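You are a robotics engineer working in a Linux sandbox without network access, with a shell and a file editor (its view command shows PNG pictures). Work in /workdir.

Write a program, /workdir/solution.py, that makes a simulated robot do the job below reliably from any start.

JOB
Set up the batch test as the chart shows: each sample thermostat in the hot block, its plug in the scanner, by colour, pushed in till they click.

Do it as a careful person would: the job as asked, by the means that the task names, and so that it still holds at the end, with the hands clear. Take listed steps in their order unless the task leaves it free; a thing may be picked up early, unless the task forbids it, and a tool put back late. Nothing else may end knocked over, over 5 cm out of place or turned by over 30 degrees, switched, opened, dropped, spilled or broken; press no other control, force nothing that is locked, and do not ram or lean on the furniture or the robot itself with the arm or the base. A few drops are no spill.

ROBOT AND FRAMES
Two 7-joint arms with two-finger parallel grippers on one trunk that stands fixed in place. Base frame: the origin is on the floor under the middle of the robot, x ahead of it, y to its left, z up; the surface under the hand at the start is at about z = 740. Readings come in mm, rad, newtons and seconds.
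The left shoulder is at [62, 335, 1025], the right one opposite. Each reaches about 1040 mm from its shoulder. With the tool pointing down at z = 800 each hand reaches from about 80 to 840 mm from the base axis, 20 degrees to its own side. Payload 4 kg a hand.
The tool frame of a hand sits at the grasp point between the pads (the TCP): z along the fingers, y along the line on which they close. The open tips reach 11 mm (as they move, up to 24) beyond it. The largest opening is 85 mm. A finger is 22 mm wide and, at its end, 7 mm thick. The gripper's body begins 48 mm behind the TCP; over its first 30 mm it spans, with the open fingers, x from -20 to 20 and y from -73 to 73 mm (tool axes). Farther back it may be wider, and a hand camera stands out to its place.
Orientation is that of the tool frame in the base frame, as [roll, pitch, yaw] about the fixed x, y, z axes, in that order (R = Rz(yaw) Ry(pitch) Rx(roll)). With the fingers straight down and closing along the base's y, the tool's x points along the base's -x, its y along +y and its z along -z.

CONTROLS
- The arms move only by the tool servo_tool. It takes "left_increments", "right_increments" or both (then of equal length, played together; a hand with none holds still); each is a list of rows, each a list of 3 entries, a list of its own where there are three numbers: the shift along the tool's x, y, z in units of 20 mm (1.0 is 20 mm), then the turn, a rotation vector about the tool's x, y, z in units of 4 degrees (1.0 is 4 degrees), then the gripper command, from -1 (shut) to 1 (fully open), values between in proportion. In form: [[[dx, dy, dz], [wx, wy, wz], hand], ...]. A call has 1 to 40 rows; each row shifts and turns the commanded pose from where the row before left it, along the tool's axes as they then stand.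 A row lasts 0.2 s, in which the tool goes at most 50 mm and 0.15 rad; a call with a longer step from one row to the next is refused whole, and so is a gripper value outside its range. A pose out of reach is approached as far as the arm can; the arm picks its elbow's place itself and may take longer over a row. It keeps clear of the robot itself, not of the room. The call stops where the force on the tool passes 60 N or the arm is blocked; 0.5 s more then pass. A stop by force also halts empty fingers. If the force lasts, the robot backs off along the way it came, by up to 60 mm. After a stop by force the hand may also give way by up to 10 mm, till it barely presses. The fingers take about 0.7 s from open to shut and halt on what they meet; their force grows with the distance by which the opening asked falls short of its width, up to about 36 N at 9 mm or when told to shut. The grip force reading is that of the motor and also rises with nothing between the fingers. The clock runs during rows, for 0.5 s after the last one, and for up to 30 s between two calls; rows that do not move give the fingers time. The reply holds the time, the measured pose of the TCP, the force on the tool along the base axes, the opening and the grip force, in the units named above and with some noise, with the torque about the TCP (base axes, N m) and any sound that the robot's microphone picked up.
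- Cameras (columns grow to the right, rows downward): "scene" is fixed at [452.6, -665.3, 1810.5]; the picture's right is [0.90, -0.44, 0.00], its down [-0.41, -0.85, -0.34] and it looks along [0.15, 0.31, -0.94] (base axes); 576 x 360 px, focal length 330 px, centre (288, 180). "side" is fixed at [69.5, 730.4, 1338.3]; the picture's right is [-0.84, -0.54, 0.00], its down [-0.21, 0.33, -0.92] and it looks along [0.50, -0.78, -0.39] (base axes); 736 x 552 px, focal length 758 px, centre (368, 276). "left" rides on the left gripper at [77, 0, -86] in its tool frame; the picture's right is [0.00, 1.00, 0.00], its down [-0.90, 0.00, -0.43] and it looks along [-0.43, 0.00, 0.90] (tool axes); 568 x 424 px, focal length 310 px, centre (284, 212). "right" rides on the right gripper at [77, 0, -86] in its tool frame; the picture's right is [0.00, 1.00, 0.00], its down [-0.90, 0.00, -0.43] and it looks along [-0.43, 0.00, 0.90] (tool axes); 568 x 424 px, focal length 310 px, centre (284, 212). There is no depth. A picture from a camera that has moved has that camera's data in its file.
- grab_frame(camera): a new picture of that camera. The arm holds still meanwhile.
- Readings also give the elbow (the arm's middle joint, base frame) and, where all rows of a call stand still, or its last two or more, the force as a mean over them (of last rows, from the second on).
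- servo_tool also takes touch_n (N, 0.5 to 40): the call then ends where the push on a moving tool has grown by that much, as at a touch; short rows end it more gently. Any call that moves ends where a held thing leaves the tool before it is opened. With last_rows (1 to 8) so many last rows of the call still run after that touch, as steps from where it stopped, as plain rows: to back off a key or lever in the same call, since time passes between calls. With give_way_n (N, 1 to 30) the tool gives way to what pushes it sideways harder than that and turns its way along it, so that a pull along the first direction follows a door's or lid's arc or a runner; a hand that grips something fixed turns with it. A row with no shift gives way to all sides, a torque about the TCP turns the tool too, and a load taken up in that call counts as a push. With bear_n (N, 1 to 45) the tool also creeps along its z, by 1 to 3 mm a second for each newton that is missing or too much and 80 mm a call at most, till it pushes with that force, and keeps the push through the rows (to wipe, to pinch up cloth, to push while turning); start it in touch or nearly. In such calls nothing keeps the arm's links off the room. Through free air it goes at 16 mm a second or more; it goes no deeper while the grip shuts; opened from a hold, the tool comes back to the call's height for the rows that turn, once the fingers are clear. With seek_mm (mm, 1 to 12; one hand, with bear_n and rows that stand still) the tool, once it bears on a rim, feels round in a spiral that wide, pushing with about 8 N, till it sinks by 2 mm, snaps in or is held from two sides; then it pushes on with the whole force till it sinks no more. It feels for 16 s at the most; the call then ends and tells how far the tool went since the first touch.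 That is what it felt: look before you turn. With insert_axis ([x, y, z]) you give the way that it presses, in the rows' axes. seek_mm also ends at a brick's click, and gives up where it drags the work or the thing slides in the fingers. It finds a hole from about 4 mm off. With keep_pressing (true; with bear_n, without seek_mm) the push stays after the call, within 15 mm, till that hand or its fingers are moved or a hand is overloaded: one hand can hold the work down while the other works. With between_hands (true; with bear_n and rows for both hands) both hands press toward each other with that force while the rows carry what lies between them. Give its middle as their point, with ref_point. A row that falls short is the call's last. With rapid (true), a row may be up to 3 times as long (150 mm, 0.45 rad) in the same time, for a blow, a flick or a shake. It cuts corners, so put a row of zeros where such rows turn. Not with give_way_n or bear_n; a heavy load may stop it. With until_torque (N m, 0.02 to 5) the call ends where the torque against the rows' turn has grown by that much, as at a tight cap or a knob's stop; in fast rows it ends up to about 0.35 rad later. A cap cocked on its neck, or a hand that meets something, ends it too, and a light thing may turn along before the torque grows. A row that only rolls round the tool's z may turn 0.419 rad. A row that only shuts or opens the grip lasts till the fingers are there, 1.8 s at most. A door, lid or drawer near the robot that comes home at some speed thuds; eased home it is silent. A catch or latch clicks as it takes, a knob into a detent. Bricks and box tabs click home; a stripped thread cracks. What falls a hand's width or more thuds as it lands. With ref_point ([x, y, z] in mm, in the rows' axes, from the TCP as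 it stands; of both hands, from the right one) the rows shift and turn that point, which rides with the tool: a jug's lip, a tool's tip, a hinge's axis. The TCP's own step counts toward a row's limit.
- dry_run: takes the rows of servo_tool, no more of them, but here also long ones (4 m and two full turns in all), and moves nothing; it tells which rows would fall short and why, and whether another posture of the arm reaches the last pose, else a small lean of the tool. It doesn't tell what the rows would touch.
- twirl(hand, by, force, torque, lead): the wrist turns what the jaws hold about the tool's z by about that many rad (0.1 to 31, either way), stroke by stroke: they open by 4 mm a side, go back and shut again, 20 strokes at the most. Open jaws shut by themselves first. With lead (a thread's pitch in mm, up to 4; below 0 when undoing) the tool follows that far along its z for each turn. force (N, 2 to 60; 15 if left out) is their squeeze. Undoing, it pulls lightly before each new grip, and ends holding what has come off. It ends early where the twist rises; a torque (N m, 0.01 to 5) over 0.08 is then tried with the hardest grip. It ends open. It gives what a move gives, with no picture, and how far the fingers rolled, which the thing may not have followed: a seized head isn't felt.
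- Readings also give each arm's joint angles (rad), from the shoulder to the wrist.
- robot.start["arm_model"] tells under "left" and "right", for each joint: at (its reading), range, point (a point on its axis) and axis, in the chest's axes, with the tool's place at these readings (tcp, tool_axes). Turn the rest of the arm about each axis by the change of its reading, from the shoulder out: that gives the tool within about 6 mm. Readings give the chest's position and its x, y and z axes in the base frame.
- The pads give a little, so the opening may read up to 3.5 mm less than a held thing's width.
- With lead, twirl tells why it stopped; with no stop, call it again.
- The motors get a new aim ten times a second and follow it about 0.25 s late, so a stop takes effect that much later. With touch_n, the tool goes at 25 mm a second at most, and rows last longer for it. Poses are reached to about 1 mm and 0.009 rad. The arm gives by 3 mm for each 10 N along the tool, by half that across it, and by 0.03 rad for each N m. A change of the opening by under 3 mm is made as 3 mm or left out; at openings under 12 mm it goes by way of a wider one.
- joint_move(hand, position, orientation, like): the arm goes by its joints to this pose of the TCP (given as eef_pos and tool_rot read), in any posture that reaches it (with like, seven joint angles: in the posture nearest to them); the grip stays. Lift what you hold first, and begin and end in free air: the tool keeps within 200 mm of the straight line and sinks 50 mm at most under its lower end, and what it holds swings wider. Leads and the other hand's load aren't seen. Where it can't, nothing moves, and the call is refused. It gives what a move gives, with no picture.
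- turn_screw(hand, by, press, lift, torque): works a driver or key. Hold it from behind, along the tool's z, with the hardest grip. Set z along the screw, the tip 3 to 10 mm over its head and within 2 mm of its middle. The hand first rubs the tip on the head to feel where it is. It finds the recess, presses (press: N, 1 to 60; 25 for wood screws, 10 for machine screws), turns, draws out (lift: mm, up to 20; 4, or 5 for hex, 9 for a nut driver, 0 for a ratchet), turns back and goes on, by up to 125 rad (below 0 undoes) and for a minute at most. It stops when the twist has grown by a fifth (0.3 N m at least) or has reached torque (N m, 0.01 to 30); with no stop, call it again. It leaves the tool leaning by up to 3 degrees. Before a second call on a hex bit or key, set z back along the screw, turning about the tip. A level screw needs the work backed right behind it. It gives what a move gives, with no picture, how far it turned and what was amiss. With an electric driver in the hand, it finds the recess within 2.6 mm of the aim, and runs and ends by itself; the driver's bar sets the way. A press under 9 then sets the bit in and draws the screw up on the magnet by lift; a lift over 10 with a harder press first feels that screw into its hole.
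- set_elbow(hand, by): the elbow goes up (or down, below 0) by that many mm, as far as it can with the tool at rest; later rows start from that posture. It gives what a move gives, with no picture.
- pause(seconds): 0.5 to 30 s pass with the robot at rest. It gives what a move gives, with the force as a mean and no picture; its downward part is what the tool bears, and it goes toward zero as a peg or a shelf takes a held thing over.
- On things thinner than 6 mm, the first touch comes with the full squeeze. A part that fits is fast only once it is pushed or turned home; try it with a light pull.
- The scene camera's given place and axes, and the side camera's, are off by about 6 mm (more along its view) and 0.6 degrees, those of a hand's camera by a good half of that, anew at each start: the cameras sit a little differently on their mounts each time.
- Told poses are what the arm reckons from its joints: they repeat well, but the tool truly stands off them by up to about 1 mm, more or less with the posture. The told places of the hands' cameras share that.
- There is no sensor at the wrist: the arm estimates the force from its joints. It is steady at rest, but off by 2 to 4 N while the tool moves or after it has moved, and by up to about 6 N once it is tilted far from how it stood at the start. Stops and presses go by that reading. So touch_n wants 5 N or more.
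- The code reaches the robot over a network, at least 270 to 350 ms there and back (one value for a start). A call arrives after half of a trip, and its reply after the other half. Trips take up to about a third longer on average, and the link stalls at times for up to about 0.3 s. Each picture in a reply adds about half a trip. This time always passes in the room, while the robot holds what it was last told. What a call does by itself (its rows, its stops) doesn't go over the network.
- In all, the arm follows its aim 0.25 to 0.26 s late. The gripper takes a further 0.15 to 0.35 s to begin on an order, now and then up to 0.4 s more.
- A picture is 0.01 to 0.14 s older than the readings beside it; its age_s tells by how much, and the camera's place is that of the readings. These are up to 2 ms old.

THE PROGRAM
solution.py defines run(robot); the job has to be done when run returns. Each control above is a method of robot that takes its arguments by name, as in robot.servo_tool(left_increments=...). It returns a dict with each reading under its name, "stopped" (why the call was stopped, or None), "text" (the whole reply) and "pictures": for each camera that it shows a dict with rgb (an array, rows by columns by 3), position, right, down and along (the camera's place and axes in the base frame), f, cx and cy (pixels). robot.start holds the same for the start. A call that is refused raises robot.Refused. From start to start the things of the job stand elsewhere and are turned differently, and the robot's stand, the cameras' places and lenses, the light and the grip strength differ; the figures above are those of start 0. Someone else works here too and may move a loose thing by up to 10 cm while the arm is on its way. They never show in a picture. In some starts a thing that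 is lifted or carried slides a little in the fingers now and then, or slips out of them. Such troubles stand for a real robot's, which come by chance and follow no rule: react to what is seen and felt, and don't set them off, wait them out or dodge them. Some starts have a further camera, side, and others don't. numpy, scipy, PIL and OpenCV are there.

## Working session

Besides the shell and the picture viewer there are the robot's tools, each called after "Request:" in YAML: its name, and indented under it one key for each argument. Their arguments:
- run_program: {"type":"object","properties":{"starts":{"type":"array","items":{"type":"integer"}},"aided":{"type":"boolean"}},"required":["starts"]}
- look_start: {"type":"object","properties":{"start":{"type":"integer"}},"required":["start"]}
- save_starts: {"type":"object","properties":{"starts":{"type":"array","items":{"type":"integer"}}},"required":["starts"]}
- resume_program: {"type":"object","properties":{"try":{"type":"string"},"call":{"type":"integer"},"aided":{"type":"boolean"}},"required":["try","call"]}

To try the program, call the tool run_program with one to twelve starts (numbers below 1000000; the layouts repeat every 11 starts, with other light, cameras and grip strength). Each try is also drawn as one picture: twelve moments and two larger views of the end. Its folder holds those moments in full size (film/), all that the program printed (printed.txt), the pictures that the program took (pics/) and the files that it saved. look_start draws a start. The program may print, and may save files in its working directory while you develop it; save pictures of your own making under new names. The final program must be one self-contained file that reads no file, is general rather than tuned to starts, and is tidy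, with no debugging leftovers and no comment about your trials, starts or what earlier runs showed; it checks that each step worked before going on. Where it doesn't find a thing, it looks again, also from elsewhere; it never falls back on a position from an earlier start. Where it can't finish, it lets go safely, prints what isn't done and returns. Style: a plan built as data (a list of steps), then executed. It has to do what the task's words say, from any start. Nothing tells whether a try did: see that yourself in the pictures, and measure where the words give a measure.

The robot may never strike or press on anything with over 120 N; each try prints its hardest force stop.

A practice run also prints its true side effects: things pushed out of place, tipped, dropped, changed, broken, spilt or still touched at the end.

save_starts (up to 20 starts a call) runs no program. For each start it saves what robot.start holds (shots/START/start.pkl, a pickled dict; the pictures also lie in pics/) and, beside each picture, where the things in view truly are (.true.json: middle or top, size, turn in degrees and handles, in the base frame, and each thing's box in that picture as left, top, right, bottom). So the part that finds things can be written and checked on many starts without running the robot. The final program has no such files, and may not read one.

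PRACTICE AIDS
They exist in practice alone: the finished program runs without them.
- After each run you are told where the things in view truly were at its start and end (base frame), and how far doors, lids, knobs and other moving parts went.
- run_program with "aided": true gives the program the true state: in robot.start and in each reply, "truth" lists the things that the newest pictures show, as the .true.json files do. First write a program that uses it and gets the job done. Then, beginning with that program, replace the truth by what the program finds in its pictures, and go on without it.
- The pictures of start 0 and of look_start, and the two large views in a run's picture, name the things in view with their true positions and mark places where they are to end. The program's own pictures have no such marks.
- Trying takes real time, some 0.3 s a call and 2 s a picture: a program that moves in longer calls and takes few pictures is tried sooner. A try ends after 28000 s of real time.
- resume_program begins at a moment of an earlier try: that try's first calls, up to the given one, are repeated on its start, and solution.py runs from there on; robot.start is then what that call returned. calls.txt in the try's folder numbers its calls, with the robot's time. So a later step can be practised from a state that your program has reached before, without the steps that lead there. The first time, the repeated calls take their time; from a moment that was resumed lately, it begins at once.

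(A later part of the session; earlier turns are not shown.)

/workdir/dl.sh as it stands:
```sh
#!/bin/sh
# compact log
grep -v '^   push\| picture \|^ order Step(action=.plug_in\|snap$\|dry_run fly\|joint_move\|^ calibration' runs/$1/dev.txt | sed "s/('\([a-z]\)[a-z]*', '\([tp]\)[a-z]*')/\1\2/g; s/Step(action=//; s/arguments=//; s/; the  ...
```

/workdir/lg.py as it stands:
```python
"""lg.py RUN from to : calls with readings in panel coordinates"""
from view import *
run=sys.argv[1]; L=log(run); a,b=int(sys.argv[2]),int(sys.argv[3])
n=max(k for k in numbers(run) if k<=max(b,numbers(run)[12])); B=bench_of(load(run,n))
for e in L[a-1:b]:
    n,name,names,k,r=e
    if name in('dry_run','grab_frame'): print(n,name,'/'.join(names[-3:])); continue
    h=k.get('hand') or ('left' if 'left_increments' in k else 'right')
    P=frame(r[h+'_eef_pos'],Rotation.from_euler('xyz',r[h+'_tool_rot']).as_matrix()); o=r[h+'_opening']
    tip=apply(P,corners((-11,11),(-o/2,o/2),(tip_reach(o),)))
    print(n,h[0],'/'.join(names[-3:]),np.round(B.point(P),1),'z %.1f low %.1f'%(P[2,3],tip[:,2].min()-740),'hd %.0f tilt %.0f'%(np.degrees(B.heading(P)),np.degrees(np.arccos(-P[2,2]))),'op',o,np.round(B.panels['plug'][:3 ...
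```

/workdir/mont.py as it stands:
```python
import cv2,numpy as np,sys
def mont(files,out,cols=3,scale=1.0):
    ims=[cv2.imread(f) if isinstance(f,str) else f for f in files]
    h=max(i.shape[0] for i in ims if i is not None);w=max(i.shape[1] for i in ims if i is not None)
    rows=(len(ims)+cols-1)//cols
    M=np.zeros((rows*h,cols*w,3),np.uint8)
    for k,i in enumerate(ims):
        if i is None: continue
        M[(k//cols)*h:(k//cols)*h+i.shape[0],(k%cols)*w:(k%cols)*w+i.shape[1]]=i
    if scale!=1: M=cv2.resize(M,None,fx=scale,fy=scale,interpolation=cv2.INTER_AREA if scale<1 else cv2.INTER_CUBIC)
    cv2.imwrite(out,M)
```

```bash
cd /workdir && cat src/p3_arm.py; cat src/p0_head.py | sed -n 1,154p
```

```text
# ----------------------------------------------------------------------------- the arms

SHOULDERS = {"left": np.array([60.0, 330.0, 1025.0]), "right": np.array([60.0, -330.0, 1025.0])}
UPPER_ARM, FOREARM, WRIST_TO_TCP = 420.8, 314.4, 309.5
JOINT_SIGNS = {"left": np.array([-1, 1, 1, 1, 1, 1, 1]), "right": np.array([1, 1, -1, 1, -1, 1, -1])}
JOINT_LIMITS = np.array([3.05, 2.2, 3.05, 2.53, 3.05, 2.04, 3.05])
FULL_OPENING = 85.0


def postures(hand, pose):
    """The postures that reach a pose with the elbow high and room to spare, as (strain, joint angles)."""
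    reach = pose[:3, 3] - WRIST_TO_TCP * pose[:3, 2] - SHOULDERS[hand]
    distance = np.linalg.norm(reach)
    if not 280 < distance < UPPER_ARM + FOREARM - 9 or np.hypot(*reach[:2]) < 180:
        return
    toward = reach / distance
    side = np.array([-toward[1], toward[0], 0]) / np.hypot(*toward[:2])
    along = (UPPER_ARM ** 2 - FOREARM ** 2 + distance ** 2) / (2 * distance)
    for swivel in (0, 0.3, -0.3, 0.6, -0.6, 0.9, -0.9):
        outward = np.cross(toward, side) * np.cos(swivel) + side * np.sin(swivel)
        upper = along * toward + np.sqrt(UPPER_ARM ** 2 - along ** 2) * outward
        turned, angles = np.eye(3), []
        for link in (upper / UPPER_ARM, (reach - upper) / FOREARM, pose[:3, 2]):
            x, y, z = turned.T @ link
            angles += [np.arctan2(y, x), np.arctan2(np.hypot(x, y), z)]
            turned = turned @ rot(2, angles[-2]) @ rot(1, angles[-1])
        angles = np.append(angles, np.arctan2(*(turned.T @ -pose[:3, 0])[1::-1]))
        for joints in (angles, wrap(angles * [1, 1, 1, 1, 1, -1, 1] + [0, 0, 0, 0, np.pi, 0, np.pi])):
            if np.all(np.abs(joints) < JOINT_LIMITS - 0.1):
                yield 2 * swivel ** 2 + joints[4] ** 2 + 0.3 * joints[6] ** 2, JOINT_SIGNS[hand] * joints


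def between(poses, step, turn):
    """The way from the first pose through the others, in steps no longer than given."""
    way = []
    for a, b in zip(poses, poses[1:]):
        count = max(np.linalg.norm(b[:3, 3] - a[:3, 3]) / step, np.linalg.norm(turn_between(a, b)) / turn, 1)
        way += [blend(a, b, share) for share in np.linspace(0, 1, int(np.ceil(count)) + 1)[1:]]
    return way


def in_reach(hand, poses):
    """Whether the hand reaches these poses and the way between them."""
    return (all(any(postures(hand, pose)) for pose in poses)
            and all(any(postures(hand, pose)) for pose in between(poses, 120, 0.6)))


class Trouble(Exception):
    """A step did not work out; the text tells what was seen or felt."""


class Arm:
    """One arm: its latest readings, the pose it was last told, and its moves."""

    def __init__(self, robot, hand):
        self.robot, self.hand = robot, hand
        self.grip, self.clicked = 1.0, False
        self.read(robot.start)
        self.aim = self.pose

    def read(self, reply):
        hand = self.hand
        if f"{hand}_eef_pos" in reply:
            self.pose = frame(reply[f"{hand}_eef_pos"], Rotation.from_euler("xyz", reply[f"{hand}_tool_rot"]).as_matrix())
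            self.force, self.opening = np.array(reply[f"{hand}_wrist_force"]), reply[f"{hand}_opening"]
        self.clicked |= any(word in str(reply.get("heard")) for word in ("snap", "click"))
        return reply

    def rows(self, way):
        return [[(a[:3, :3].T @ (b[:3, 3] - a[:3, 3]) / 20).tolist(), (np.degrees(turn_between(a, b)) / 4).tolist(), self.grip]
                for a, b in zip([self.aim] + way, way)]

    def move(self, *poses, step=45.0, turn=0.14, loaded=False, **options):
        """Go through the poses.  Returns why the arm stopped short, or None."""
        way = between([self.aim, *poses], step, turn)
        for first in range(0, len(way), 40):
            part = way[first:first + 40]
            reply = self.read(self.robot.servo_tool(**{f"{self.hand}_increments": self.rows(part)}, **options))
            if reply["stopped"]:
                self.aim = self.pose
                return reply["stopped"]
            self.aim = part[-1]
        if not loaded:
            miss = np.linalg.norm(self.pose[:3, 3] - self.aim[:3, 3]) + 100 * np.linalg.norm(turn_between(self.pose, self.aim))
            self.aim = blend(self.aim, self.pose, 1.0 if miss > 6 else 0.3)
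            if miss > 20:
                return "the hand fell short"
        return None

    def can_follow(self, poses):
        """Ask the robot whether the hand could go through these poses."""
        reply = self.robot.dry_run(**{f"{self.hand}_increments": self.rows(between([self.aim, *poses], 400, 1.0))})
        return "every row is in reach" in reply["text"]

    def swing_to(self, pose):
        """Go to a pose by the joints, into the posture with the elbow high."""
        _, like = min(postures(self.hand, pose), key=lambda entry: entry[0], default=(0, np.zeros(7)))
        try:
            reply = self.read(self.robot.joint_move(
                hand=self.hand, position=pose[:3, 3].tolist(), like=like.tolist(),
                orientation=Rotation.from_matrix(pose[:3, :3]).as_euler("xyz").tolist()))
        except self.robot.Refused as refusal:
            raise Trouble(f"the {self.hand} arm cannot get there: {refusal}") from refusal
        self.aim = self.pose
        if reply["stopped"]:
            raise Trouble(f"the {self.hand} arm {reply['stopped']}")

    def seek(self, direction, width):
        """Bear lightly along a direction, feeling round for a hole."""
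        self.read(self.robot.servo_tool(**{f"{self.hand}_increments": self.rows([self.aim] * 3)}, bear_n=12, seek_mm=width,
                                        insert_axis=(self.aim[:3, :3].T @ direction).tolist()))
        self.aim = self.pose

    def ask_opening(self, opening):
        """Set the opening for the moves to come."""
        self.grip = float(np.clip(2 * opening / FULL_OPENING - 1, -1, 1))

    def set_opening(self, opening):
        self.ask_opening(opening)
        self.move(self.aim, loaded=True)

    def picture(self):
        reply = self.read(self.robot.grab_frame(camera=self.hand))
        return Picture(reply["pictures"][self.hand], self.pose, self.opening)


"""Batch test set-up: six sample thermostats into the hot block, their plugs into the scanner.

The job is a list of steps (see make_plan) that run() works through.  Lengths are in mm,
angles in rad.  A frame is a 4 x 4 matrix.  Three kinds of frame are used:
  panel  origin on the bench under the middle of a box's front, x into the box, z up
  end    origin in the middle of the front of a thermostat's or plug's body, x along its nose
  tool   the robot's own tool frame
A point of the "plan view" is the complex number x + iy in the hot block's panel frame.
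"""
import functools
import itertools
from collections import namedtuple

import cv2
import numpy as np
from scipy import ndimage, sparse
from scipy.optimize import least_squares, minimize
from scipy.sparse.csgraph import dijkstra
from scipy.spatial.transform import Rotation

# ----------------------------------------------------------------------------- the equipment

COLOURS = ("red", "orange", "yellow", "green", "blue", "white")    # channels 1 to 6 of the chart
KINDS = ("thermostat", "plug")
NAMES = tuple(itertools.product(COLOURS, KINDS))                   # the twelve ends of the six leads
HANDS = ("left", "right")

Box = namedtuple("Box", "name pitch half_width depth")
BOXES = {"thermostat": Box("hot block", 42.0, 130.0, 112.0),
         "plug": Box("scanner", 38.0, 118.0, 110.0)}
BOX_HEIGHT = 90.0
BOX_SPACING = 280.0        # the scanner stands about this far to the right of the hot block
SOCKET_HEIGHT = 45.0
LABEL_HEIGHT = 71.5
BENCH_HEIGHT = 740.0
BENCH_FRONT = -230.0       # the bench's edges in the hot block's panel frame
BENCH_RIGHT = -680.0
LINK, LINKS = 14.0, 31     # a lead, from the front of one end's body to the other's, as a chain
BOOT = 30.0                # the cord leaves an end this far, or two links, behind the front of its body

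Shape = namedtuple("Shape", "length width height nose")
SHAPES = {"thermostat": Shape(22.0, 18.0, 10.0, 12.0), "plug": Shape(24.0, 13.0, 11.0, 10.0)}

# Chromaticity of each paint after dividing the picture by the bench's colour.
TINTS = {"red": (0.32, -0.165, -0.155), "orange": (0.28, -0.07, -0.21), "yellow": (0.2, 0.025, -0.225),
         "green": (-0.075, 0.1, -0.025), "blue": (-0.14, -0.08, 0.22), "grey": (0.02, -0.04, 0.02)}


def partner(name):
    """The other end of the same lead."""
    return name[0], KINDS[1 - KINDS.index(name[1])]


# ----------------------------------------------------------------------------- geometry

def rot(axis, angle):
    """Rotation matrix about the x (0), y (1) or z (2) axis."""
    c, s = np.cos(angle), np.sin(angle)
    i, j = (axis + 1) % 3, (axis + 2) % 3
    matrix = np.eye(3)
    matrix[i, i], matrix[i, j], matrix[j, i], matrix[j, j] = c, -s, s, c
    return matrix


def frame(position=(0, 0, 0), rotation=np.eye(3)):
    matrix = np.eye(4)
    matrix[:3, :3], matrix[:3, 3] = rotation, position
    return matrix


def level_frame(x, y, z, yaw):
    return frame((x, y, z), rot(2, yaw))


def inverse(pose):
    return frame(-pose[:3, :3].T @ pose[:3, 3], pose[:3, :3].T)


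def apply(pose, points):
    return np.asarray(points, float) @ pose[:3, :3].T + pose[:3, 3]


def shifted(pose, offset):
    """The pose moved by an offset along the base axes."""
    return frame(pose[:3, 3] + offset, pose[:3, :3])


def yaw_of(pose):
    return np.arctan2(pose[1, 0], pose[0, 0])


def wrap(angle):
    return (angle + np.pi) % (2 * np.pi) - np.pi


def turn_between(a, b):
    """Rotation vector from pose a to pose b, in a's axes."""
    return Rotation.from_matrix(a[:3, :3].T @ b[:3, :3]).as_rotvec()


def blend(a, b, share):
    turn = Rotation.from_rotvec(turn_between(a, b) * share).as_matrix()
    return frame(a[:3, 3] + (b[:3, 3] - a[:3, 3]) * share, a[:3, :3] @ turn)


def corners(xs, ys, zs):
    return np.array(list(itertools.product(xs, ys, zs)), float)


def hand_down(yaw, tilt):
    """Fingers down and swung by tilt toward yaw, with the camera on that side, above them."""
    return rot(2, yaw) @ rot(1, -tilt) @ np.diag([1.0, -1.0, -1.0])


def socket_frame(panel, kind, colour):
    """Where an end's frame lies once it is home."""
    return panel @ frame((0, (2.5 - COLOURS.index(colour)) * BOXES[kind].pitch, SOCKET_HEIGHT))


# ----------------------------------------------------------------------------- the gripper's shape

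CAMERA_MOUNT = np.array([77.0, 0.0, -86.0])
CAMERA_LOOK = np.array([-0.43, 0.0, 0.903])


def tip_reach(opening):
    """How far the finger tips stand beyond the TCP."""
    return np.sqrt(57.5 ** 2 - (opening / 2 - 5.7) ** 2) - 33.0


def finger_parts(opening):
    """Both fingers as convex parts; each is two rectangles (half width, y from, y to, z)."""
    gap, tip = opening / 2, tip_reach(opening)
    knuckle = 66.0 + (opening - 30.0) * 0.06
    parts = [((11, gap, gap + 7.5, tip), (11, gap, gap + 7.5, tip - 38)),
             ((8, gap + 6, gap + 12, tip - 2), (8, gap + 6, gap + 16, tip - 36)),
             ((13.5, gap + 1, gap + 20, tip - 37), (13.5, gap + 1, gap + 33, tip - 54)),
             ((19.5, gap + 1, gap + 15, tip - 42), (19.5, 6, 22, -78)),
             ((11, gap + 18, gap + 33, tip - 54), (11, knuckle - 16, knuckle, -72))]
    return [np.vstack([corners((-x, x), (side * y0, side * y1), (z,)) for x, y0, y1, z in part])
            for part in parts for side in (1, -1)]


@functools.lru_cache(maxsize=None)
def hand_points(opening):
    """Points along the edges of the fingers, the gripper's body, the cameras and the wrist."""
    parts = finger_parts(opening) + [corners((-38, 38), (-38, 38), (-78, -150)),
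                                     corners((40, 102), (-20, 20), (-68, -125)),
                                     corners((-48, 95), (-48, 48), (-135, -200)),
                                     corners((-48, 48), (-48, 48), (-200, -340))]
    a, b = np.triu_indices(8, 1)
    return np.vstack([part[a] + (part[b] - part[a]) * share for part in parts for share in np.linspace(0, 1, 5)])
```

```bash
cd /workdir && python view.py 029_start51 305 311 333 336 --raw && ./dl.sh 029_start51 200 | grep -n "red\|rp \|rt " | tail -30
```

```text
28: pins {yt: set(), yp: {'red'}} 0
29: order 'connect', ('red',), failures=0) []
32: pins {yt: set(), yp: {'red'}} 1
38: pins {yp: {'red'}} 1
39: order 'connect', ('red',), failures=0) []
41: rt plan left take_home (-48+199j) heading 14 tilt 20 opening 32 cost 0.0 route 0.99 [-53.+191.j -70.+166.j -70.+105.j] z 62
44: depths thermostat {'red': (-0.75, 0.54)}
45: order 'connect', ('red',), failures=0) []
47: rp plan left take_home (-39+157j) heading 14 tilt 20 opening 21 cost 10.5 route 0.05 [-48.+162.j -75.+177.j -74.-185.j] z 62
48: rp plan left take_home (-38+157j) heading 14 tilt 15 opening 27 cost 8.5 route 0.03 [ -58.+162.j -120.+177.j -119.-185.j] z 62
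49: .272 dry_run line_up left hand would fall short: row 5, 6, 7 (row 5: joint 7 at its end (1 is at the shoulder); short by 45.0 mm and 0.017 rad; another posture of the arm reaches the last pose)
50:plug_in red plug: the left arm stopped (left hand): the force on the tool passed its limit at 84 N (the readings are from after the stop)
51: rp plan left take_home (-38+156j) heading 13 tilt 15 opening 27 cost 2.8 route 0.06 [ -59.+161.j -120.+176.j -119.-185.j] z 62
52: .277 dry_run line_up left hand would fall short: row 5, 6, 7 (row 5: joint 7 at its end (1 is at the shoulder); short by 42.0 mm and 0.017 rad; another posture of the arm reaches the last pose)
55: depths plug {'red': (0.0, 0.51)}
99: depths thermostat {'red': (1.75, -0.42), 'orange': (-0.75, 0.47), 'yellow': (-0.75, 0.45), 'green': (-0.75, 0.45), 'blue': (-0.75, 0.49), 'white': (-0.25, 0.64)}
100:INSPECT red thermostat None
102: depths plug {'red': (-2.0, 0.36), 'orange': (-0.5, 0.39), 'yellow': (-12.5, -0.6), 'green': (0.0, 0.41), 'blue': (0.25, 0.37), 'white': (0.25, 0.52)}
103:INSPECT red plug -2.0
105: depths thermostat {'red': (-4.25, -0.41)}
107: depths thermostat {'red': (-3.75, -0.42)}
108:plug_in red thermostat: it did not stay in its socket
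109: rt plan left take_home (-143+68j) heading 44 tilt 20 opening 32 cost 1.5 route 1.94 [-70.+105.j -50.+105.j] z 62
112: depths thermostat {'red': (-0.75, 0.53)}
114: depths plug {'red': (-1.75, 0.45)}
121: depths thermostat {'red': (-0.5, 0.54), 'orange': (-0.75, 0.47), 'yellow': (-0.5, 0.44), 'green': (-0.5, 0.48), 'blue': (-0.75, 0.51), 'white': (-0.25, 0.62)}
123: depths plug {'red': (-2.0, 0.41), 'orange': (-0.25, 0.4), 'yellow': (-0.25, 0.45), 'green': (0.25, 0.43), 'blue': (-0.5, 0.4), 'white': (0.5, 0.5)}
124:INSPECT red plug -2.0
126: depths plug {'red': (-1.75, 0.47)}
```

View /workdir/v/a.png

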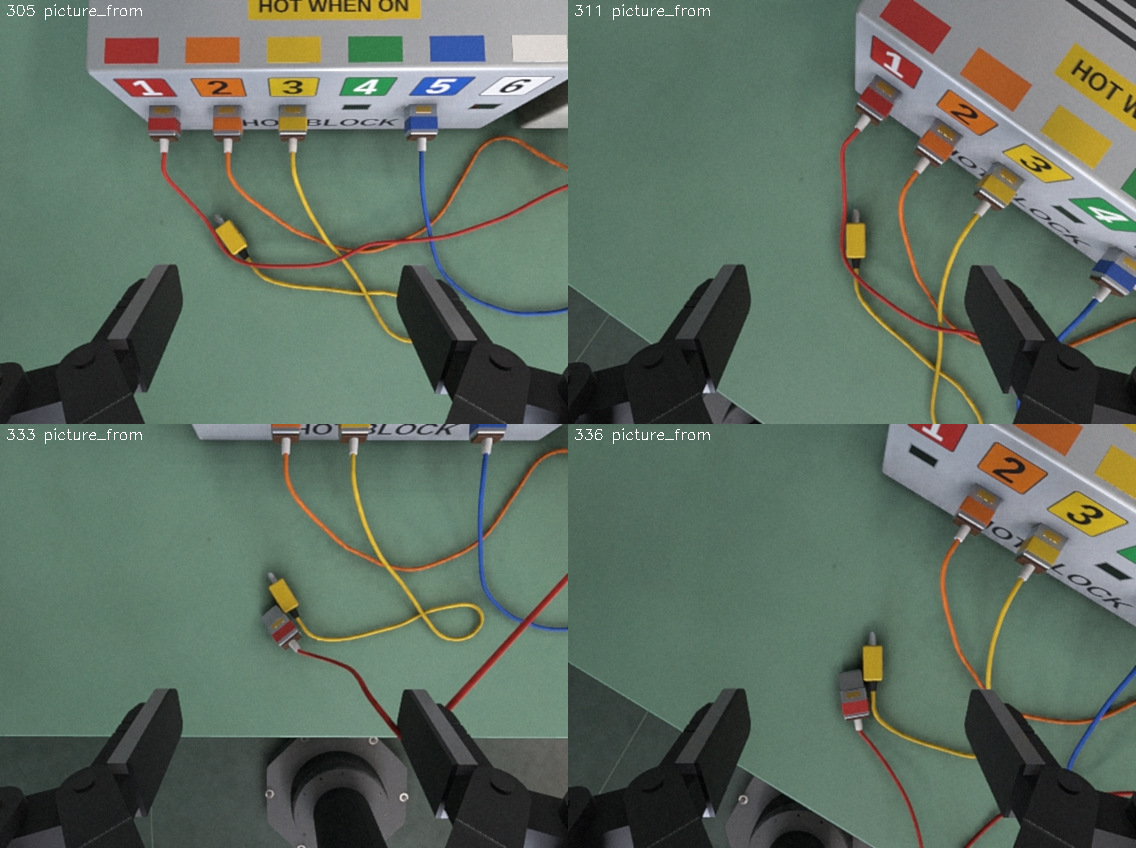

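```bash
cd /workdir; python lg.py 029_start48 104 165 | cut -c1-200 | grep -v "dry_run\|grab_frame"; grep -n "66 N\|limit" runs/029_start48/dev.txt | cut -c1-260; ./dl.sh 029_start48 200 | grep -n "depths thermostat {'blue\|in hand" | head -5
```

```text
105 r travel/fly/move (-48.4+53.3j) z 852.4 low 96.8 hd 57 tilt 35 op 85.1 [ 1.9 -2.   0.6]  
108 r plug_in/line_up/swing_to (-50.2+43.3j) z 852.0 low 96.4 hd 59 tilt 35 op 85.1 [ 0.6 -1.1  0.2]  
110 r shut_on/set_opening/move (-50+43.3j) z 852.5 low 88.4 hd 59 tilt 35 op 47.1 [ 0.2 -0.8 -0.2]  
111 r shut_on/come_down/move (-50.8+42.3j) z 782.6 low 18.5 hd 59 tilt 35 op 47.1 [-0.5 -0.7  1.9]  
112 r shut_on/come_down/move (-50.5+43.7j) z 767.4 low 3.3 hd 59 tilt 35 op 47.1 [ 0.3 -2.1  1.5]  
113 r shut_on/set_opening/move (-50.1+43.8j) z 768.6 low 2.3 hd 59 tilt 35 op 18.4 [-0.4 -2.6  2.6]  
114 r take_home/carry/move (-44.6+52.8j) z 826.2 low 59.9 hd 77 tilt 35 op 18.4 [ 0.1 -1.7 -1. ]  
115 r take_home/carry/move (-74.4-62.8j) z 826.0 low 59.7 hd 0 tilt 35 op 18.4 [-0.8 -1.9  0.7]  
117 r take_home/insert/move (-45.7-62.7j) z 809.2 low 42.9 hd -0 tilt 35 op 18.4 [ 0.6 -3.1  2.6]  
118 r take_home/insert/move (-41.2-62.9j) z 809.5 low 43.2 hd -0 tilt 35 op 18.4 [-1.6 -1.9  0.5]  
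119 r take_home/insert/move (-38.3-63j) z 808.6 low 42.2 hd 0 tilt 34 op 18.4 [-5.1 -3.8  1.3]  
120 r insert/press/move (-38.6-62.7j) z 807.7 low 41.3 hd 0 tilt 34 op 18.4 [-10.   -4.    2.2]  
121 r insert/press/move (-38.5-62.7j) z 807.8 low 41.4 hd 0 tilt 34 op 18.4 [-14.1  -5.1   3.7]  
122 r insert/press/move (-38.5-62.7j) z 807.8 low 41.4 hd 0 tilt 34 op 18.4 [ 1.8 -1.3  0.3]  
123 r take_home/insert/seek (-31.7-62.2j) z 813.8 low 47.2 hd 0 tilt 32 op 17.9 [-0.1  0.1 -1.7] stopped in row 3 (right hand): it sank and bears again, or i 
124 r insert/press/move (-31.5-62.1j) z 813.9 low 47.3 hd -0 tilt 31 op 17.9 [-7.5 -2.6  1.2]  
125 r insert/press/move (-31.2-61.9j) z 814.1 low 47.4 hd 0 tilt 31 op 17.9 [-12.1  -3.7   3.2]  
126 r insert/press/move (-29.8-61.3j) z 812.7 low 46.0 hd 0 tilt 31 op 17.9 [-13.   -2.4   2.9]  
127 r insert/press/move (-28.2-61.7j) z 811.9 low 45.2 hd -0 tilt 31 op 17.9 [-15.3  -4.1   1.7]  
128 r insert/press/move (-26.4-61.4j) z 810.9 low 44.2 hd 0 tilt 30 op 17.9 [-17.   -3.2   1.8]  
129 r insert/press/move (-24.6-61.7j) z 810.5 low 43.8 hd 0 tilt 30 op 17.9 [-19.3  -2.9   0.6]  
130 r insert/press/move (-21.7-61.7j) z 810.4 low 43.7 hd 0 tilt 30 op 17.9 [-19.1  -4.    1.2]  
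131 r insert/press/move (-21.5-61.9j) z 810.4 low 43.7 hd -0 tilt 30 op 17.9 [-0.3 -0.4 -0.5]  
132 r let_go/set_opening/move (-21.4-61.9j) z 810.6 low 44.3 hd -0 tilt 30 op 28.1 [ 0.4 -1.3  0.6]  
133 r take_home/let_go/move (-29-62.3j) z 883.0 low 116.7 hd -0 tilt 30 op 28.1 [ 1.1 -1.8 -0.8]  
135 r travel/fly/move (-80.7-63.5j) z 864.5 low 109.2 hd 0 tilt 30 op 84.9 [ 4.  -0.1 -0.7]  
138 r travel/fly/move (-75.1-88.4j) z 864.4 low 109.0 hd 23 tilt 30 op 84.9 [ 1.1 -0.2  0.4]  
141 r travel/fly/move (-55.4-63.3j) z 876.7 low 120.9 hd 0 tilt 50 op 84.9 [ 1.4  0.1 -0.9]  
142 r push_from_behind/set_opening/move (-55.5-63.5j) z 875.9 low 112.0 hd 0 tilt 50 op 26.0 [ 2.4  0.1 -0.7]  
143 r plug_in/push_from_behind/move (-55.2-63.2j) z 815.8 low 51.8 hd 0 tilt 50 op 26.0 [-1.9 -2.4  0.2]  
144 r plug_in/push_from_behind/move (-55.2-63.4j) z 790.9 low 26.9 hd -0 tilt 50 op 26.0 [ 1.2 -2.  -0.1]  
145 r push_from_behind/set_opening/move (-55.3-63.2j) z 791.0 low 26.8 hd -0 tilt 50 op 3.7 [ 1.1 -1.8 -0.2]  
146 r push_from_behind/press/move (-52.4-63.2j) z 791.0 low 26.8 hd -0 tilt 50 op 3.7 [ 1.  -2.  -0.5]  
147 r push_from_behind/press/move (-51.6-62.3j) z 790.7 low 26.6 hd 0 tilt 50 op 1.2 [-3.1 -2.9 -1.4]  
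148 r push_from_behind/press/move (-51.1-61.7j) z 790.5 low 26.3 hd 0 tilt 49 op 1.2 [-6.1 -3.7 -1.1]  
149 r push_from_behind/press/move (-51-61.6j) z 789.1 low 24.9 hd 0 tilt 49 op 1.2 [-12.   -4.6  -0.6]  
150 r push_from_behind/press/move (-50.8-61.6j) z 788.8 low 24.6 hd 0 tilt 49 op 1.2 [-16.   -4.   -0.4]  
151 r push_from_behind/press/move (-50.4-61.2j) z 788.6 low 24.3 hd 0 tilt 49 op 1.2 [-19.9  -4.2   0.7]  
152 r push_from_behind/press/move (-50.2-61.2j) z 788.4 low 24.1 hd 0 tilt 49 op 1.2 [-26.   -4.9   1.4]  
153 r push_from_behind/press/move (-50.1-61.1j) z 788.2 low 23.9 hd 0 tilt 49 op 1.2 [-30.3  -5.7   2.7]  
154 r push_from_behind/press/move (-50-61j) z 788.1 low 23.8 hd 0 tilt 48 op 1.2 [-36.9  -6.7   4.5]  
155 r push_from_behind/press/move (-49.9-61j) z 788.2 low 23.8 hd 1 tilt 48 op 1.2 [-40.8  -6.5   4.6]  
156 r push_from_behind/press/move (-49.8-61.1j) z 788.3 low 23.9 hd 1 tilt 48 op 1.2 [-46.8  -7.1   6.4]  
157 r push_from_behind/press/move (-49.7-61.1j) z 788.4 low 23.9 hd 1 tilt 48 op 1.2 [-48.8  -5.6   6.7]  
158 r push_from_behind/press/move (-50.5-60.6j) z 788.7 low 24.1 hd 1 tilt 47 op 4.4 [-0.8 -2.4 -1.5] stopped in row 7 (right hand): the held thing left the tool; 
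159 r let_go/set_opening/move (-50.7-60.7j) z 788.9 low 24.5 hd 1 tilt 47 op 24.4 [ 1.5 -2.4 -1.1]  
160 r push_from_behind/let_go/move (-61.8-60.7j) z 859.8 low 95.4 hd 1 tilt 47 op 24.4 [ 2.3 -2.8 -3.6]  
162 r travel/fly/move (-80.6-62.9j) z 863.7 low 108.5 hd 0 tilt 30 op 85.1 [ 2.  -2.   0.8]  
165 r travel/fly/move (-76.1-88.1j) z 864.1 low 108.8 hd 23 tilt 30 op 85.1 [-0.2 -1.4  2.5]  
110:   .186 servo_tool right plug_in/push_from_behind/press/move 280.5 [678.0, 92.4, 791.8] 1.2 [-1.9, -4.3, 0.2] stopped in row 3 (right hand): the force on the tool passed its limit at 66 N (the readings are from after the stop); the commanded pose is now th
6: in hand -0.25 0.48 13.1 [-0.7 -1.7 0.2]
13: in hand 1.75 0.33 18.4 [-0.8 -1.9 0.7]
16: depths thermostat {'blue': (-4.75, 0.62)}
18: depths thermostat {'blue': (-5.0, 0.61)}
21: depths thermostat {'blue': (-5.0, 0.62)}
```

```bash
cd /workdir && grep -n -B12 -A40 "green thermostat: it is nowhere" runs/029_start53/dev.txt | cut -c1-190 | grep -v "dry_run\|   push" | head -70
```

```text
214-   .362 servo_tool left plug_in/perform/take_home/insert/press/move 674.7 [702.7, -107.3, 808.1] 12.8 [-9.6, 2.8, 1.1] None snap
217-   .369 picture left plug_in/depth/depths/picture_of None
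218- marks 5 [283.65454353 211.91062122]
219- depths plug {'yellow': (0.0, 0.51)}
220- order Step(action='connect', arguments=('green',), failures=0) []
221-   .374 picture right connect/search/look_at/picture_of None
222- pins {('green', 'thermostat'): set(), ('green', 'plug'): set()} 0
223- order Step(action='plug_in', arguments=(('green', 'thermostat'),), failures=0) []
224-   .377 picture right plug_in/line_up/search/look_at None
225:plug_in green thermostat: it is nowhere to be seen
226- order Step(action='plug_in', arguments=(('green', 'thermostat'),), failures=1) []
227-   .380 picture right plug_in/line_up/search/look_at None
228:plug_in green thermostat: it is nowhere to be seen
229- order Step(action='plug_in', arguments=(('green', 'thermostat'),), failures=2) []
230-   .383 picture right plug_in/line_up/search/look_at None
231:plug_in green thermostat: it is nowhere to be seen
232- order Step(action='connect', arguments=('green',), failures=0) []
233- pins {('green', 'plug'): set()} 0
234- order Step(action='plug_in', arguments=(('green', 'plug'),), failures=0) []
235-  ('green', 'plug') plan right take_home (-79-580j) heading -11 tilt 20 opening 27 cost 0.0 route 10.43 [-78.-556.j -75.-482.j -77.-299.j] z 62
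236-   .386 picture right plug_in/line_up/confirm/picture_from None
237-  ('green', 'plug') plan right take_home (-89-578j) heading -30 tilt 20 opening 27 cost 0.0 route 0.00 [ -96.-554.j -120.-480.j -122.-299.j] z 62
238-   .389 picture right plug_in/line_up/confirm/picture_from None
239-   .398 picture right plug_in/perform/take_home/carry None
240-  in hand 0.5 0.45 12.8 [-2.  -1.7 -0.9]
244-   .404 servo_tool right plug_in/perform/take_home/insert/press/move 743.7 [703.1, -145.0, 807.2] 12.8 [-10.7, -2.9, -0.2] None snap
247-   .411 picture right plug_in/depth/depths/picture_of None
248- marks 5 [282.96329235 211.64330633]
249- depths plug {'green': (-0.75, 0.51)}
250- order Step(action='inspect', arguments=(), failures=0) []
251-   .414 picture right inspect/depths/picture_of/picture_from None
252- marks 5 [283.60793386 210.86577355]
253- depths thermostat {'red': (-0.25, 0.56), 'orange': (-0.25, 0.5), 'yellow': (-0.25, 0.48), 'green': (-4.25, -0.45), 'blue': (-0.5, 0.54), 'white': (-0.25, 0.62)}
254-   .417 picture right inspect/depths/picture_of/picture_from None
255- marks 5 [283.15208747 211.67973177]
256- depths plug {'red': (-0.5, 0.4), 'orange': (-0.75, 0.44), 'yellow': (-0.5, 0.5), 'green': (-1.0, 0.44), 'blue': (-0.75, 0.41), 'white': (0.5, 0.4)}
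257- order Step(action='plug_in', arguments=(('green', 'thermostat'),), failures=0) []
258-  ('green', 'thermostat') plan right take_home (-70-537j) heading -10 tilt 20 opening 32 cost 0.0 route 0.00 [ -83.-492.j -120.-356.j -120. -21.j] z 62
259-   .420 picture right plug_in/line_up/confirm/picture_from None
260-  ('green', 'thermostat') plan right take_home (-71-539j) heading -30 tilt 20 opening 32 cost 0.0 route 0.00 [ -83.-494.j -120.-358.j -120. -21.j] z 62
261-   .423 picture right plug_in/line_up/confirm/picture_from None
262-   .432 picture right plug_in/perform/take_home/carry None
263-  in hand 0.0 0.44 18.0 [-0.4 -1.7  0.5]
269-   .440 servo_tool right plug_in/perform/take_home/insert/press/move 816.7 [703.4, 133.7, 807.7] 18.0 [-12.8, -3.8, -0.1] None snap
```

```bash
cd /workdir && python lg.py 029_start48 165 215 | cut -c1-200 | grep -v "dry_run\|grab_frame"; ./dl.sh 029_start48 200 | sed -n 8,32p;  python view.py 029_start48 106 116 136 139 163 166 --raw
```

```text
165 r travel/fly/move (-76.1-88.1j) z 864.1 low 108.8 hd 23 tilt 30 op 85.1 [-0.2 -1.4  2.5]  
168 r travel/fly/move (-53.7-64.2j) z 877.1 low 121.4 hd -0 tilt 50 op 85.1 [ 1.4 -2.7  0.5]  
169 r push_from_behind/set_opening/move (-54.7-63.1j) z 876.7 low 112.8 hd -0 tilt 50 op 26.5 [ 0.7 -1.9 -1. ]  
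170 r plug_in/push_from_behind/move (-55.6-62.9j) z 815.5 low 51.6 hd -0 tilt 50 op 26.5 [ 1.2 -2.8  1.7]  
171 r plug_in/push_from_behind/move (-54.8-63.1j) z 790.4 low 26.5 hd -0 tilt 50 op 26.5 [-0.8 -0.6 -0.5]  
172 r push_from_behind/set_opening/move (-54.9-62.9j) z 790.8 low 26.7 hd -0 tilt 50 op 4.8 [-0.8 -0.5 -0.4]  
173 r push_from_behind/press/move (-52.3-62.7j) z 790.9 low 26.8 hd -0 tilt 50 op 4.8 [-0.8 -2.4 -0.9]  
174 r push_from_behind/press/move (-51.2-62.1j) z 791.2 low 27.1 hd -0 tilt 50 op 3.9 [-3.  -2.9 -0.4]  
175 r push_from_behind/press/move (-50.8-61.9j) z 791.0 low 26.9 hd 0 tilt 50 op 1.2 [-7.9 -3.7  0.2]  
176 r push_from_behind/press/move (-50.5-61.3j) z 790.7 low 26.6 hd 0 tilt 50 op 1.2 [-12.7  -4.3   1. ]  
177 r push_from_behind/press/move (-50.4-61.2j) z 790.6 low 26.5 hd 0 tilt 50 op 1.2 [-18.6  -5.6   2.4]  
178 r push_from_behind/press/move (-50.3-61j) z 790.0 low 25.8 hd 0 tilt 49 op 1.2 [-22.9  -5.    2.7]  
179 r push_from_behind/press/move (-50.1-61j) z 789.9 low 25.7 hd 0 tilt 49 op 1.2 [-28.8  -5.8   3.9]  
180 r push_from_behind/press/move (-50.1-60.9j) z 789.9 low 25.7 hd 0 tilt 49 op 1.2 [-32.9  -6.5   5.1]  
181 r push_from_behind/press/move (-50-60.9j) z 789.9 low 25.6 hd 0 tilt 49 op 1.2 [-36.5  -6.3   5.1]  
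182 r push_from_behind/press/move (-49.9-60.9j) z 790.1 low 25.8 hd 1 tilt 49 op 1.2 [-42.   -7.    5.6]  
183 r push_from_behind/press/move (-49.8-60.8j) z 790.0 low 25.7 hd 1 tilt 49 op 1.2 [-45.7  -6.1   6.7]  
184 r push_from_behind/press/move (-49.5-61j) z 790.3 low 25.9 hd 1 tilt 48 op 1.2 [-47.9  -5.    7. ]  
185 r push_from_behind/press/move (-49.4-61j) z 790.5 low 26.0 hd 1 tilt 48 op 1.2 [-49.8  -3.7   8.1]  
186 r push_from_behind/press/move (-46.6-61.7j) z 791.8 low 27.4 hd 1 tilt 48 op 1.2 [-1.9 -4.3  0.2] stopped in row 3 (right hand): the force on the tool passed  snap
187 r let_go/set_opening/move (-46.8-61.4j) z 792.0 low 27.7 hd 0 tilt 49 op 24.4 [ 0.2 -2.3 -0.2]  
188 r push_from_behind/let_go/move (-57.4-61j) z 861.3 low 97.0 hd 0 tilt 49 op 24.4 [ 1.9 -0.9  0. ]  
190 r travel/fly/move (-80.4-62.8j) z 863.6 low 108.4 hd 0 tilt 30 op 85.1 [ 1.6 -1.2  0.3]  
193 r travel/fly/move (-169.7-56.5j) z 831.5 low 77.1 hd -0 tilt 20 op 85.1 [ 1.6 -1.4  1.5]  
196 r travel/fly/move (-144.2-154.9j) z 832.7 low 78.4 hd 0 tilt 20 op 85.1 [-0.2 -1.6 -0.4]  
199 r travel/fly/move (-131.3-252.4j) z 832.0 low 77.7 hd 0 tilt 20 op 85.1 [ 0.2 -1.4  1.6]  
202 r travel/fly/move (-69.8-372.8j) z 852.2 low 98.9 hd 3 tilt 12 op 85.1 [-0.7 -2.4 -1.3]  
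206 r shut_on/set_opening/move (-70.4-372.2j) z 850.9 low 87.9 hd 3 tilt 12 op 50.4 [-0.6 -2.7  0.1]  
207 r shut_on/come_down/move (-70.6-372.3j) z 781.7 low 18.8 hd 2 tilt 12 op 50.4 [ 0.9 -0.6  1.1]  
208 r shut_on/come_down/move (-71.5-371.4j) z 766.1 low 3.1 hd 1 tilt 12 op 50.4 [ 0.4 -1.7  1.6]  
209 r shut_on/set_opening/move (-71.6-371.2j) z 766.9 low 1.7 hd 1 tilt 12 op 34.0 [ 0.5 -0.7  3.3]  
210 r shift/relay/move (-103.7-366.9j) z 786.7 low 21.4 hd -33 tilt 12 op 34.0 [ 1.  -1.1  1.1]  
211 r shift/relay/move (-103.8-367.6j) z 768.9 low 3.7 hd -33 tilt 12 op 34.0 [ 1.2 -0.6 -0.5]  
212 r let_go/set_opening/move (-103.9-367.5j) z 768.8 low 5.1 hd -33 tilt 12 op 46.0 [ 1.2 -0.6 -0.4]  
213 r relay/let_go/move (-106.4-365.5j) z 843.7 low 80.0 hd -33 tilt 12 op 46.0 [-0.6 -2.8  0.4]  
215 r travel/fly/move (-144.2-352j) z 912.5 low 158.2 hd -0 tilt 20 op 85.1 [-1.1 -0.8  1.2]  
 depths plug {'blue': (0.25, 0.5)}
 order 'connect', ('blue',), failures=0) []
 pins {bt: set()} 0
 bt plan right take_home (-35+76j) heading 57 tilt 35 opening 47 cost 8.5 route 0.25 [-47.+77.j -70.+77.j -70.-63.j] z 62
 .107 dry_run line_up right hand would fall short: row 2, 3, 4, 5 (row 2: joint 7 at its end (1 is at the shoulder); short by 45.0 mm and 0.244 rad; another posture of the arm reaches the last pose)
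 in hand 1.75 0.33 18.4 [-0.8 -1.9 0.7]
 .123 servo_tool right plug_in/perform/take_home/insert/seek 201.1 [692.9, 91.9, 813.8] 17.9 [-0.1, 0.1, -1.7] stopped in row 3 (right hand): it sank and bears again, or is held from two sides None
 marks 3 [283.10468456 211.05847034]
 depths thermostat {'blue': (-4.75, 0.62)}
 marks 3 [283.72440233 210.39418559]
 depths thermostat {'blue': (-5.0, 0.61)}
 .158 servo_tool right plug_in/push_from_behind/press/move 246.0 [674.1, 93.5, 788.7] 4.4 [-0.8, -2.4, -1.5] stopped in row 7 (right hand): the held thing left the tool None
 marks 3 [282.7250065 210.67495007]
 depths thermostat {'blue': (-5.0, 0.62)}
 marks 3 [283.54936747 210.32429674]
 depths thermostat {'blue': (-5.25, 0.61)}
 marks 3 [282.7704789 210.74659837]
 depths thermostat {'blue': (-0.75, 0.6)}
 order 'connect', ('orange',), failures=0) [('r', 0.02), ('o', -7.76), ('y', 2.49), ('g', 1.37), ('w', 2.99)]
 pins {ot: set(), op: set()} 0
 op plan right shift (-64-379j) heading 2 tilt 12 opening 50 cost 0.5 route 0.43 [-102.-377.j] z 26
 relaid None 34.0 [ 1. -1.1 1.1]
 op plan right take_home (-99-382j) heading -112 tilt 20 opening 27 cost 0.0 route 0.00 [-104.-368.j -120.-327.j -120.-223.j] z 62
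 in hand -0.25 0.51 13.1 [-0.7 -1.5 -0.7]
 marks 5 [283.11115021 211.41456852]
```

View /workdir/v/a.png

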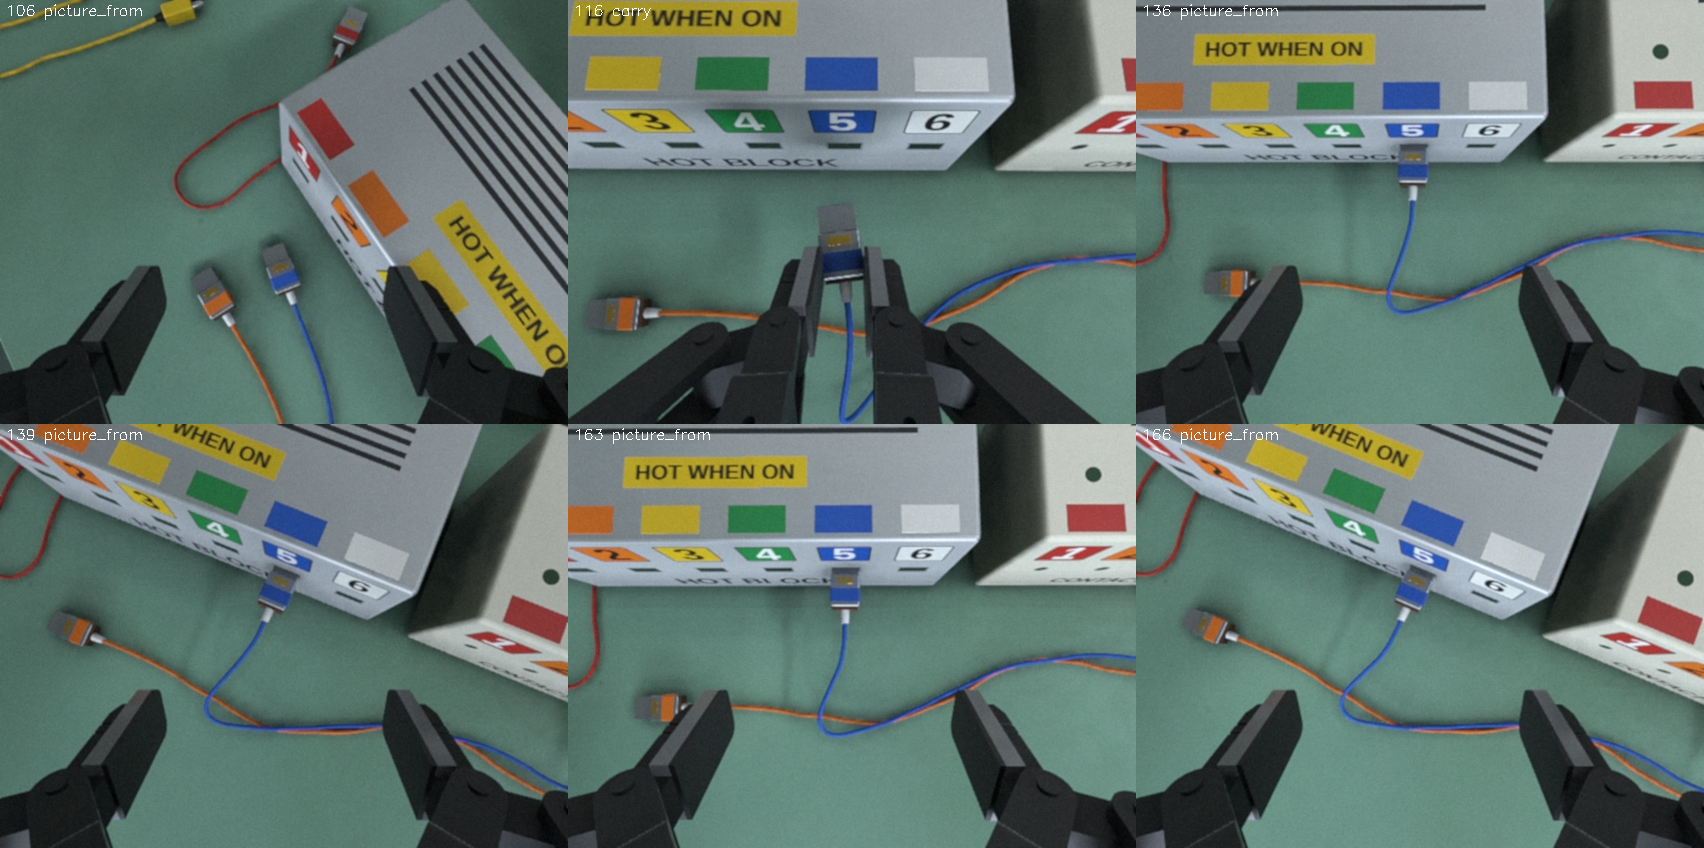

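```bash
cd /workdir && grep -n "picture right" runs/029_start53/dev.txt | sed -n 1,16p | cut -c1-100; python view.py 029_start53 374 377 386 389 --raw; grep -A7 "in hand" runs/029_start48/dev.txt | grep "True" | awk '{print}' | cut -c1-80 | head -12
```

```text
6:   .7 picture right find_boxes/calibrate/picture None
7:   .10 picture right find_boxes/calibrate/picture None
8:   .13 picture right find_boxes/calibrate/picture None
9:   .16 picture right find_boxes/calibrate/picture None
10:   .19 picture right find_boxes/calibrate/picture None
11:   .22 picture right find_boxes/calibrate/picture None
12:   .25 picture right find_boxes/calibrate/picture None
15:   .28 picture right survey/look_at/picture_of/picture_from None
16:   .31 picture right survey/look_at/picture_of/picture_from None
17:   .34 picture right survey/look_at/picture_of/picture_from None
18:   .37 picture right survey/look_at/picture_of/picture_from None
87:   .150 picture right plug_in/line_up/confirm/picture_from None
88:   .159 picture right plug_in/perform/take_home/carry None
97:   .173 picture right plug_in/depth/depths/picture_of None
101:   .176 picture right connect/examine/look_at/picture_of None
105:   .179 picture right plug_in/line_up/confirm/picture_from None
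   push [0.5 0.4 0. ] [-12.4  -3.6   2.2] 12.9 True
   push [0.5 0.5 0. ] [-19.   -5.2   4. ] 12.9 True
   push [0.3 0.4 0. ] [-18.2  -3.1   2.5] 12.9 True
   push [-0.1  0.3  0.4] [-13.2   0.6   4.9] 17.9 True
   push [-1.   0.6 -0.3] [-12.9   0.4   3.6] 17.9 True
   push [-1.8  0.9 -0.3] [-9.   3.3  3.9] 12.9 True
   push [-0.1  1.1 -0. ] [-10.7   4.2   3.6] 12.9 True
   push [-0.3  0.5  0.1] [-17.2  -2.6   3.7] 12.9 True
   push [-0.1  0.6  0.3] [-14.5  -2.8   3.7] 17.9 True
   push [-0.1  0.7  0.3] [-15.7  -1.6   1.2] 12.9 True
   push [-0.5  0.9  0.2] [-13.7  -3.4   2.2] 17.9 True
   push [-0.5  0.6 -0.5] [-9.5  1.   2.4] 17.9 True
```

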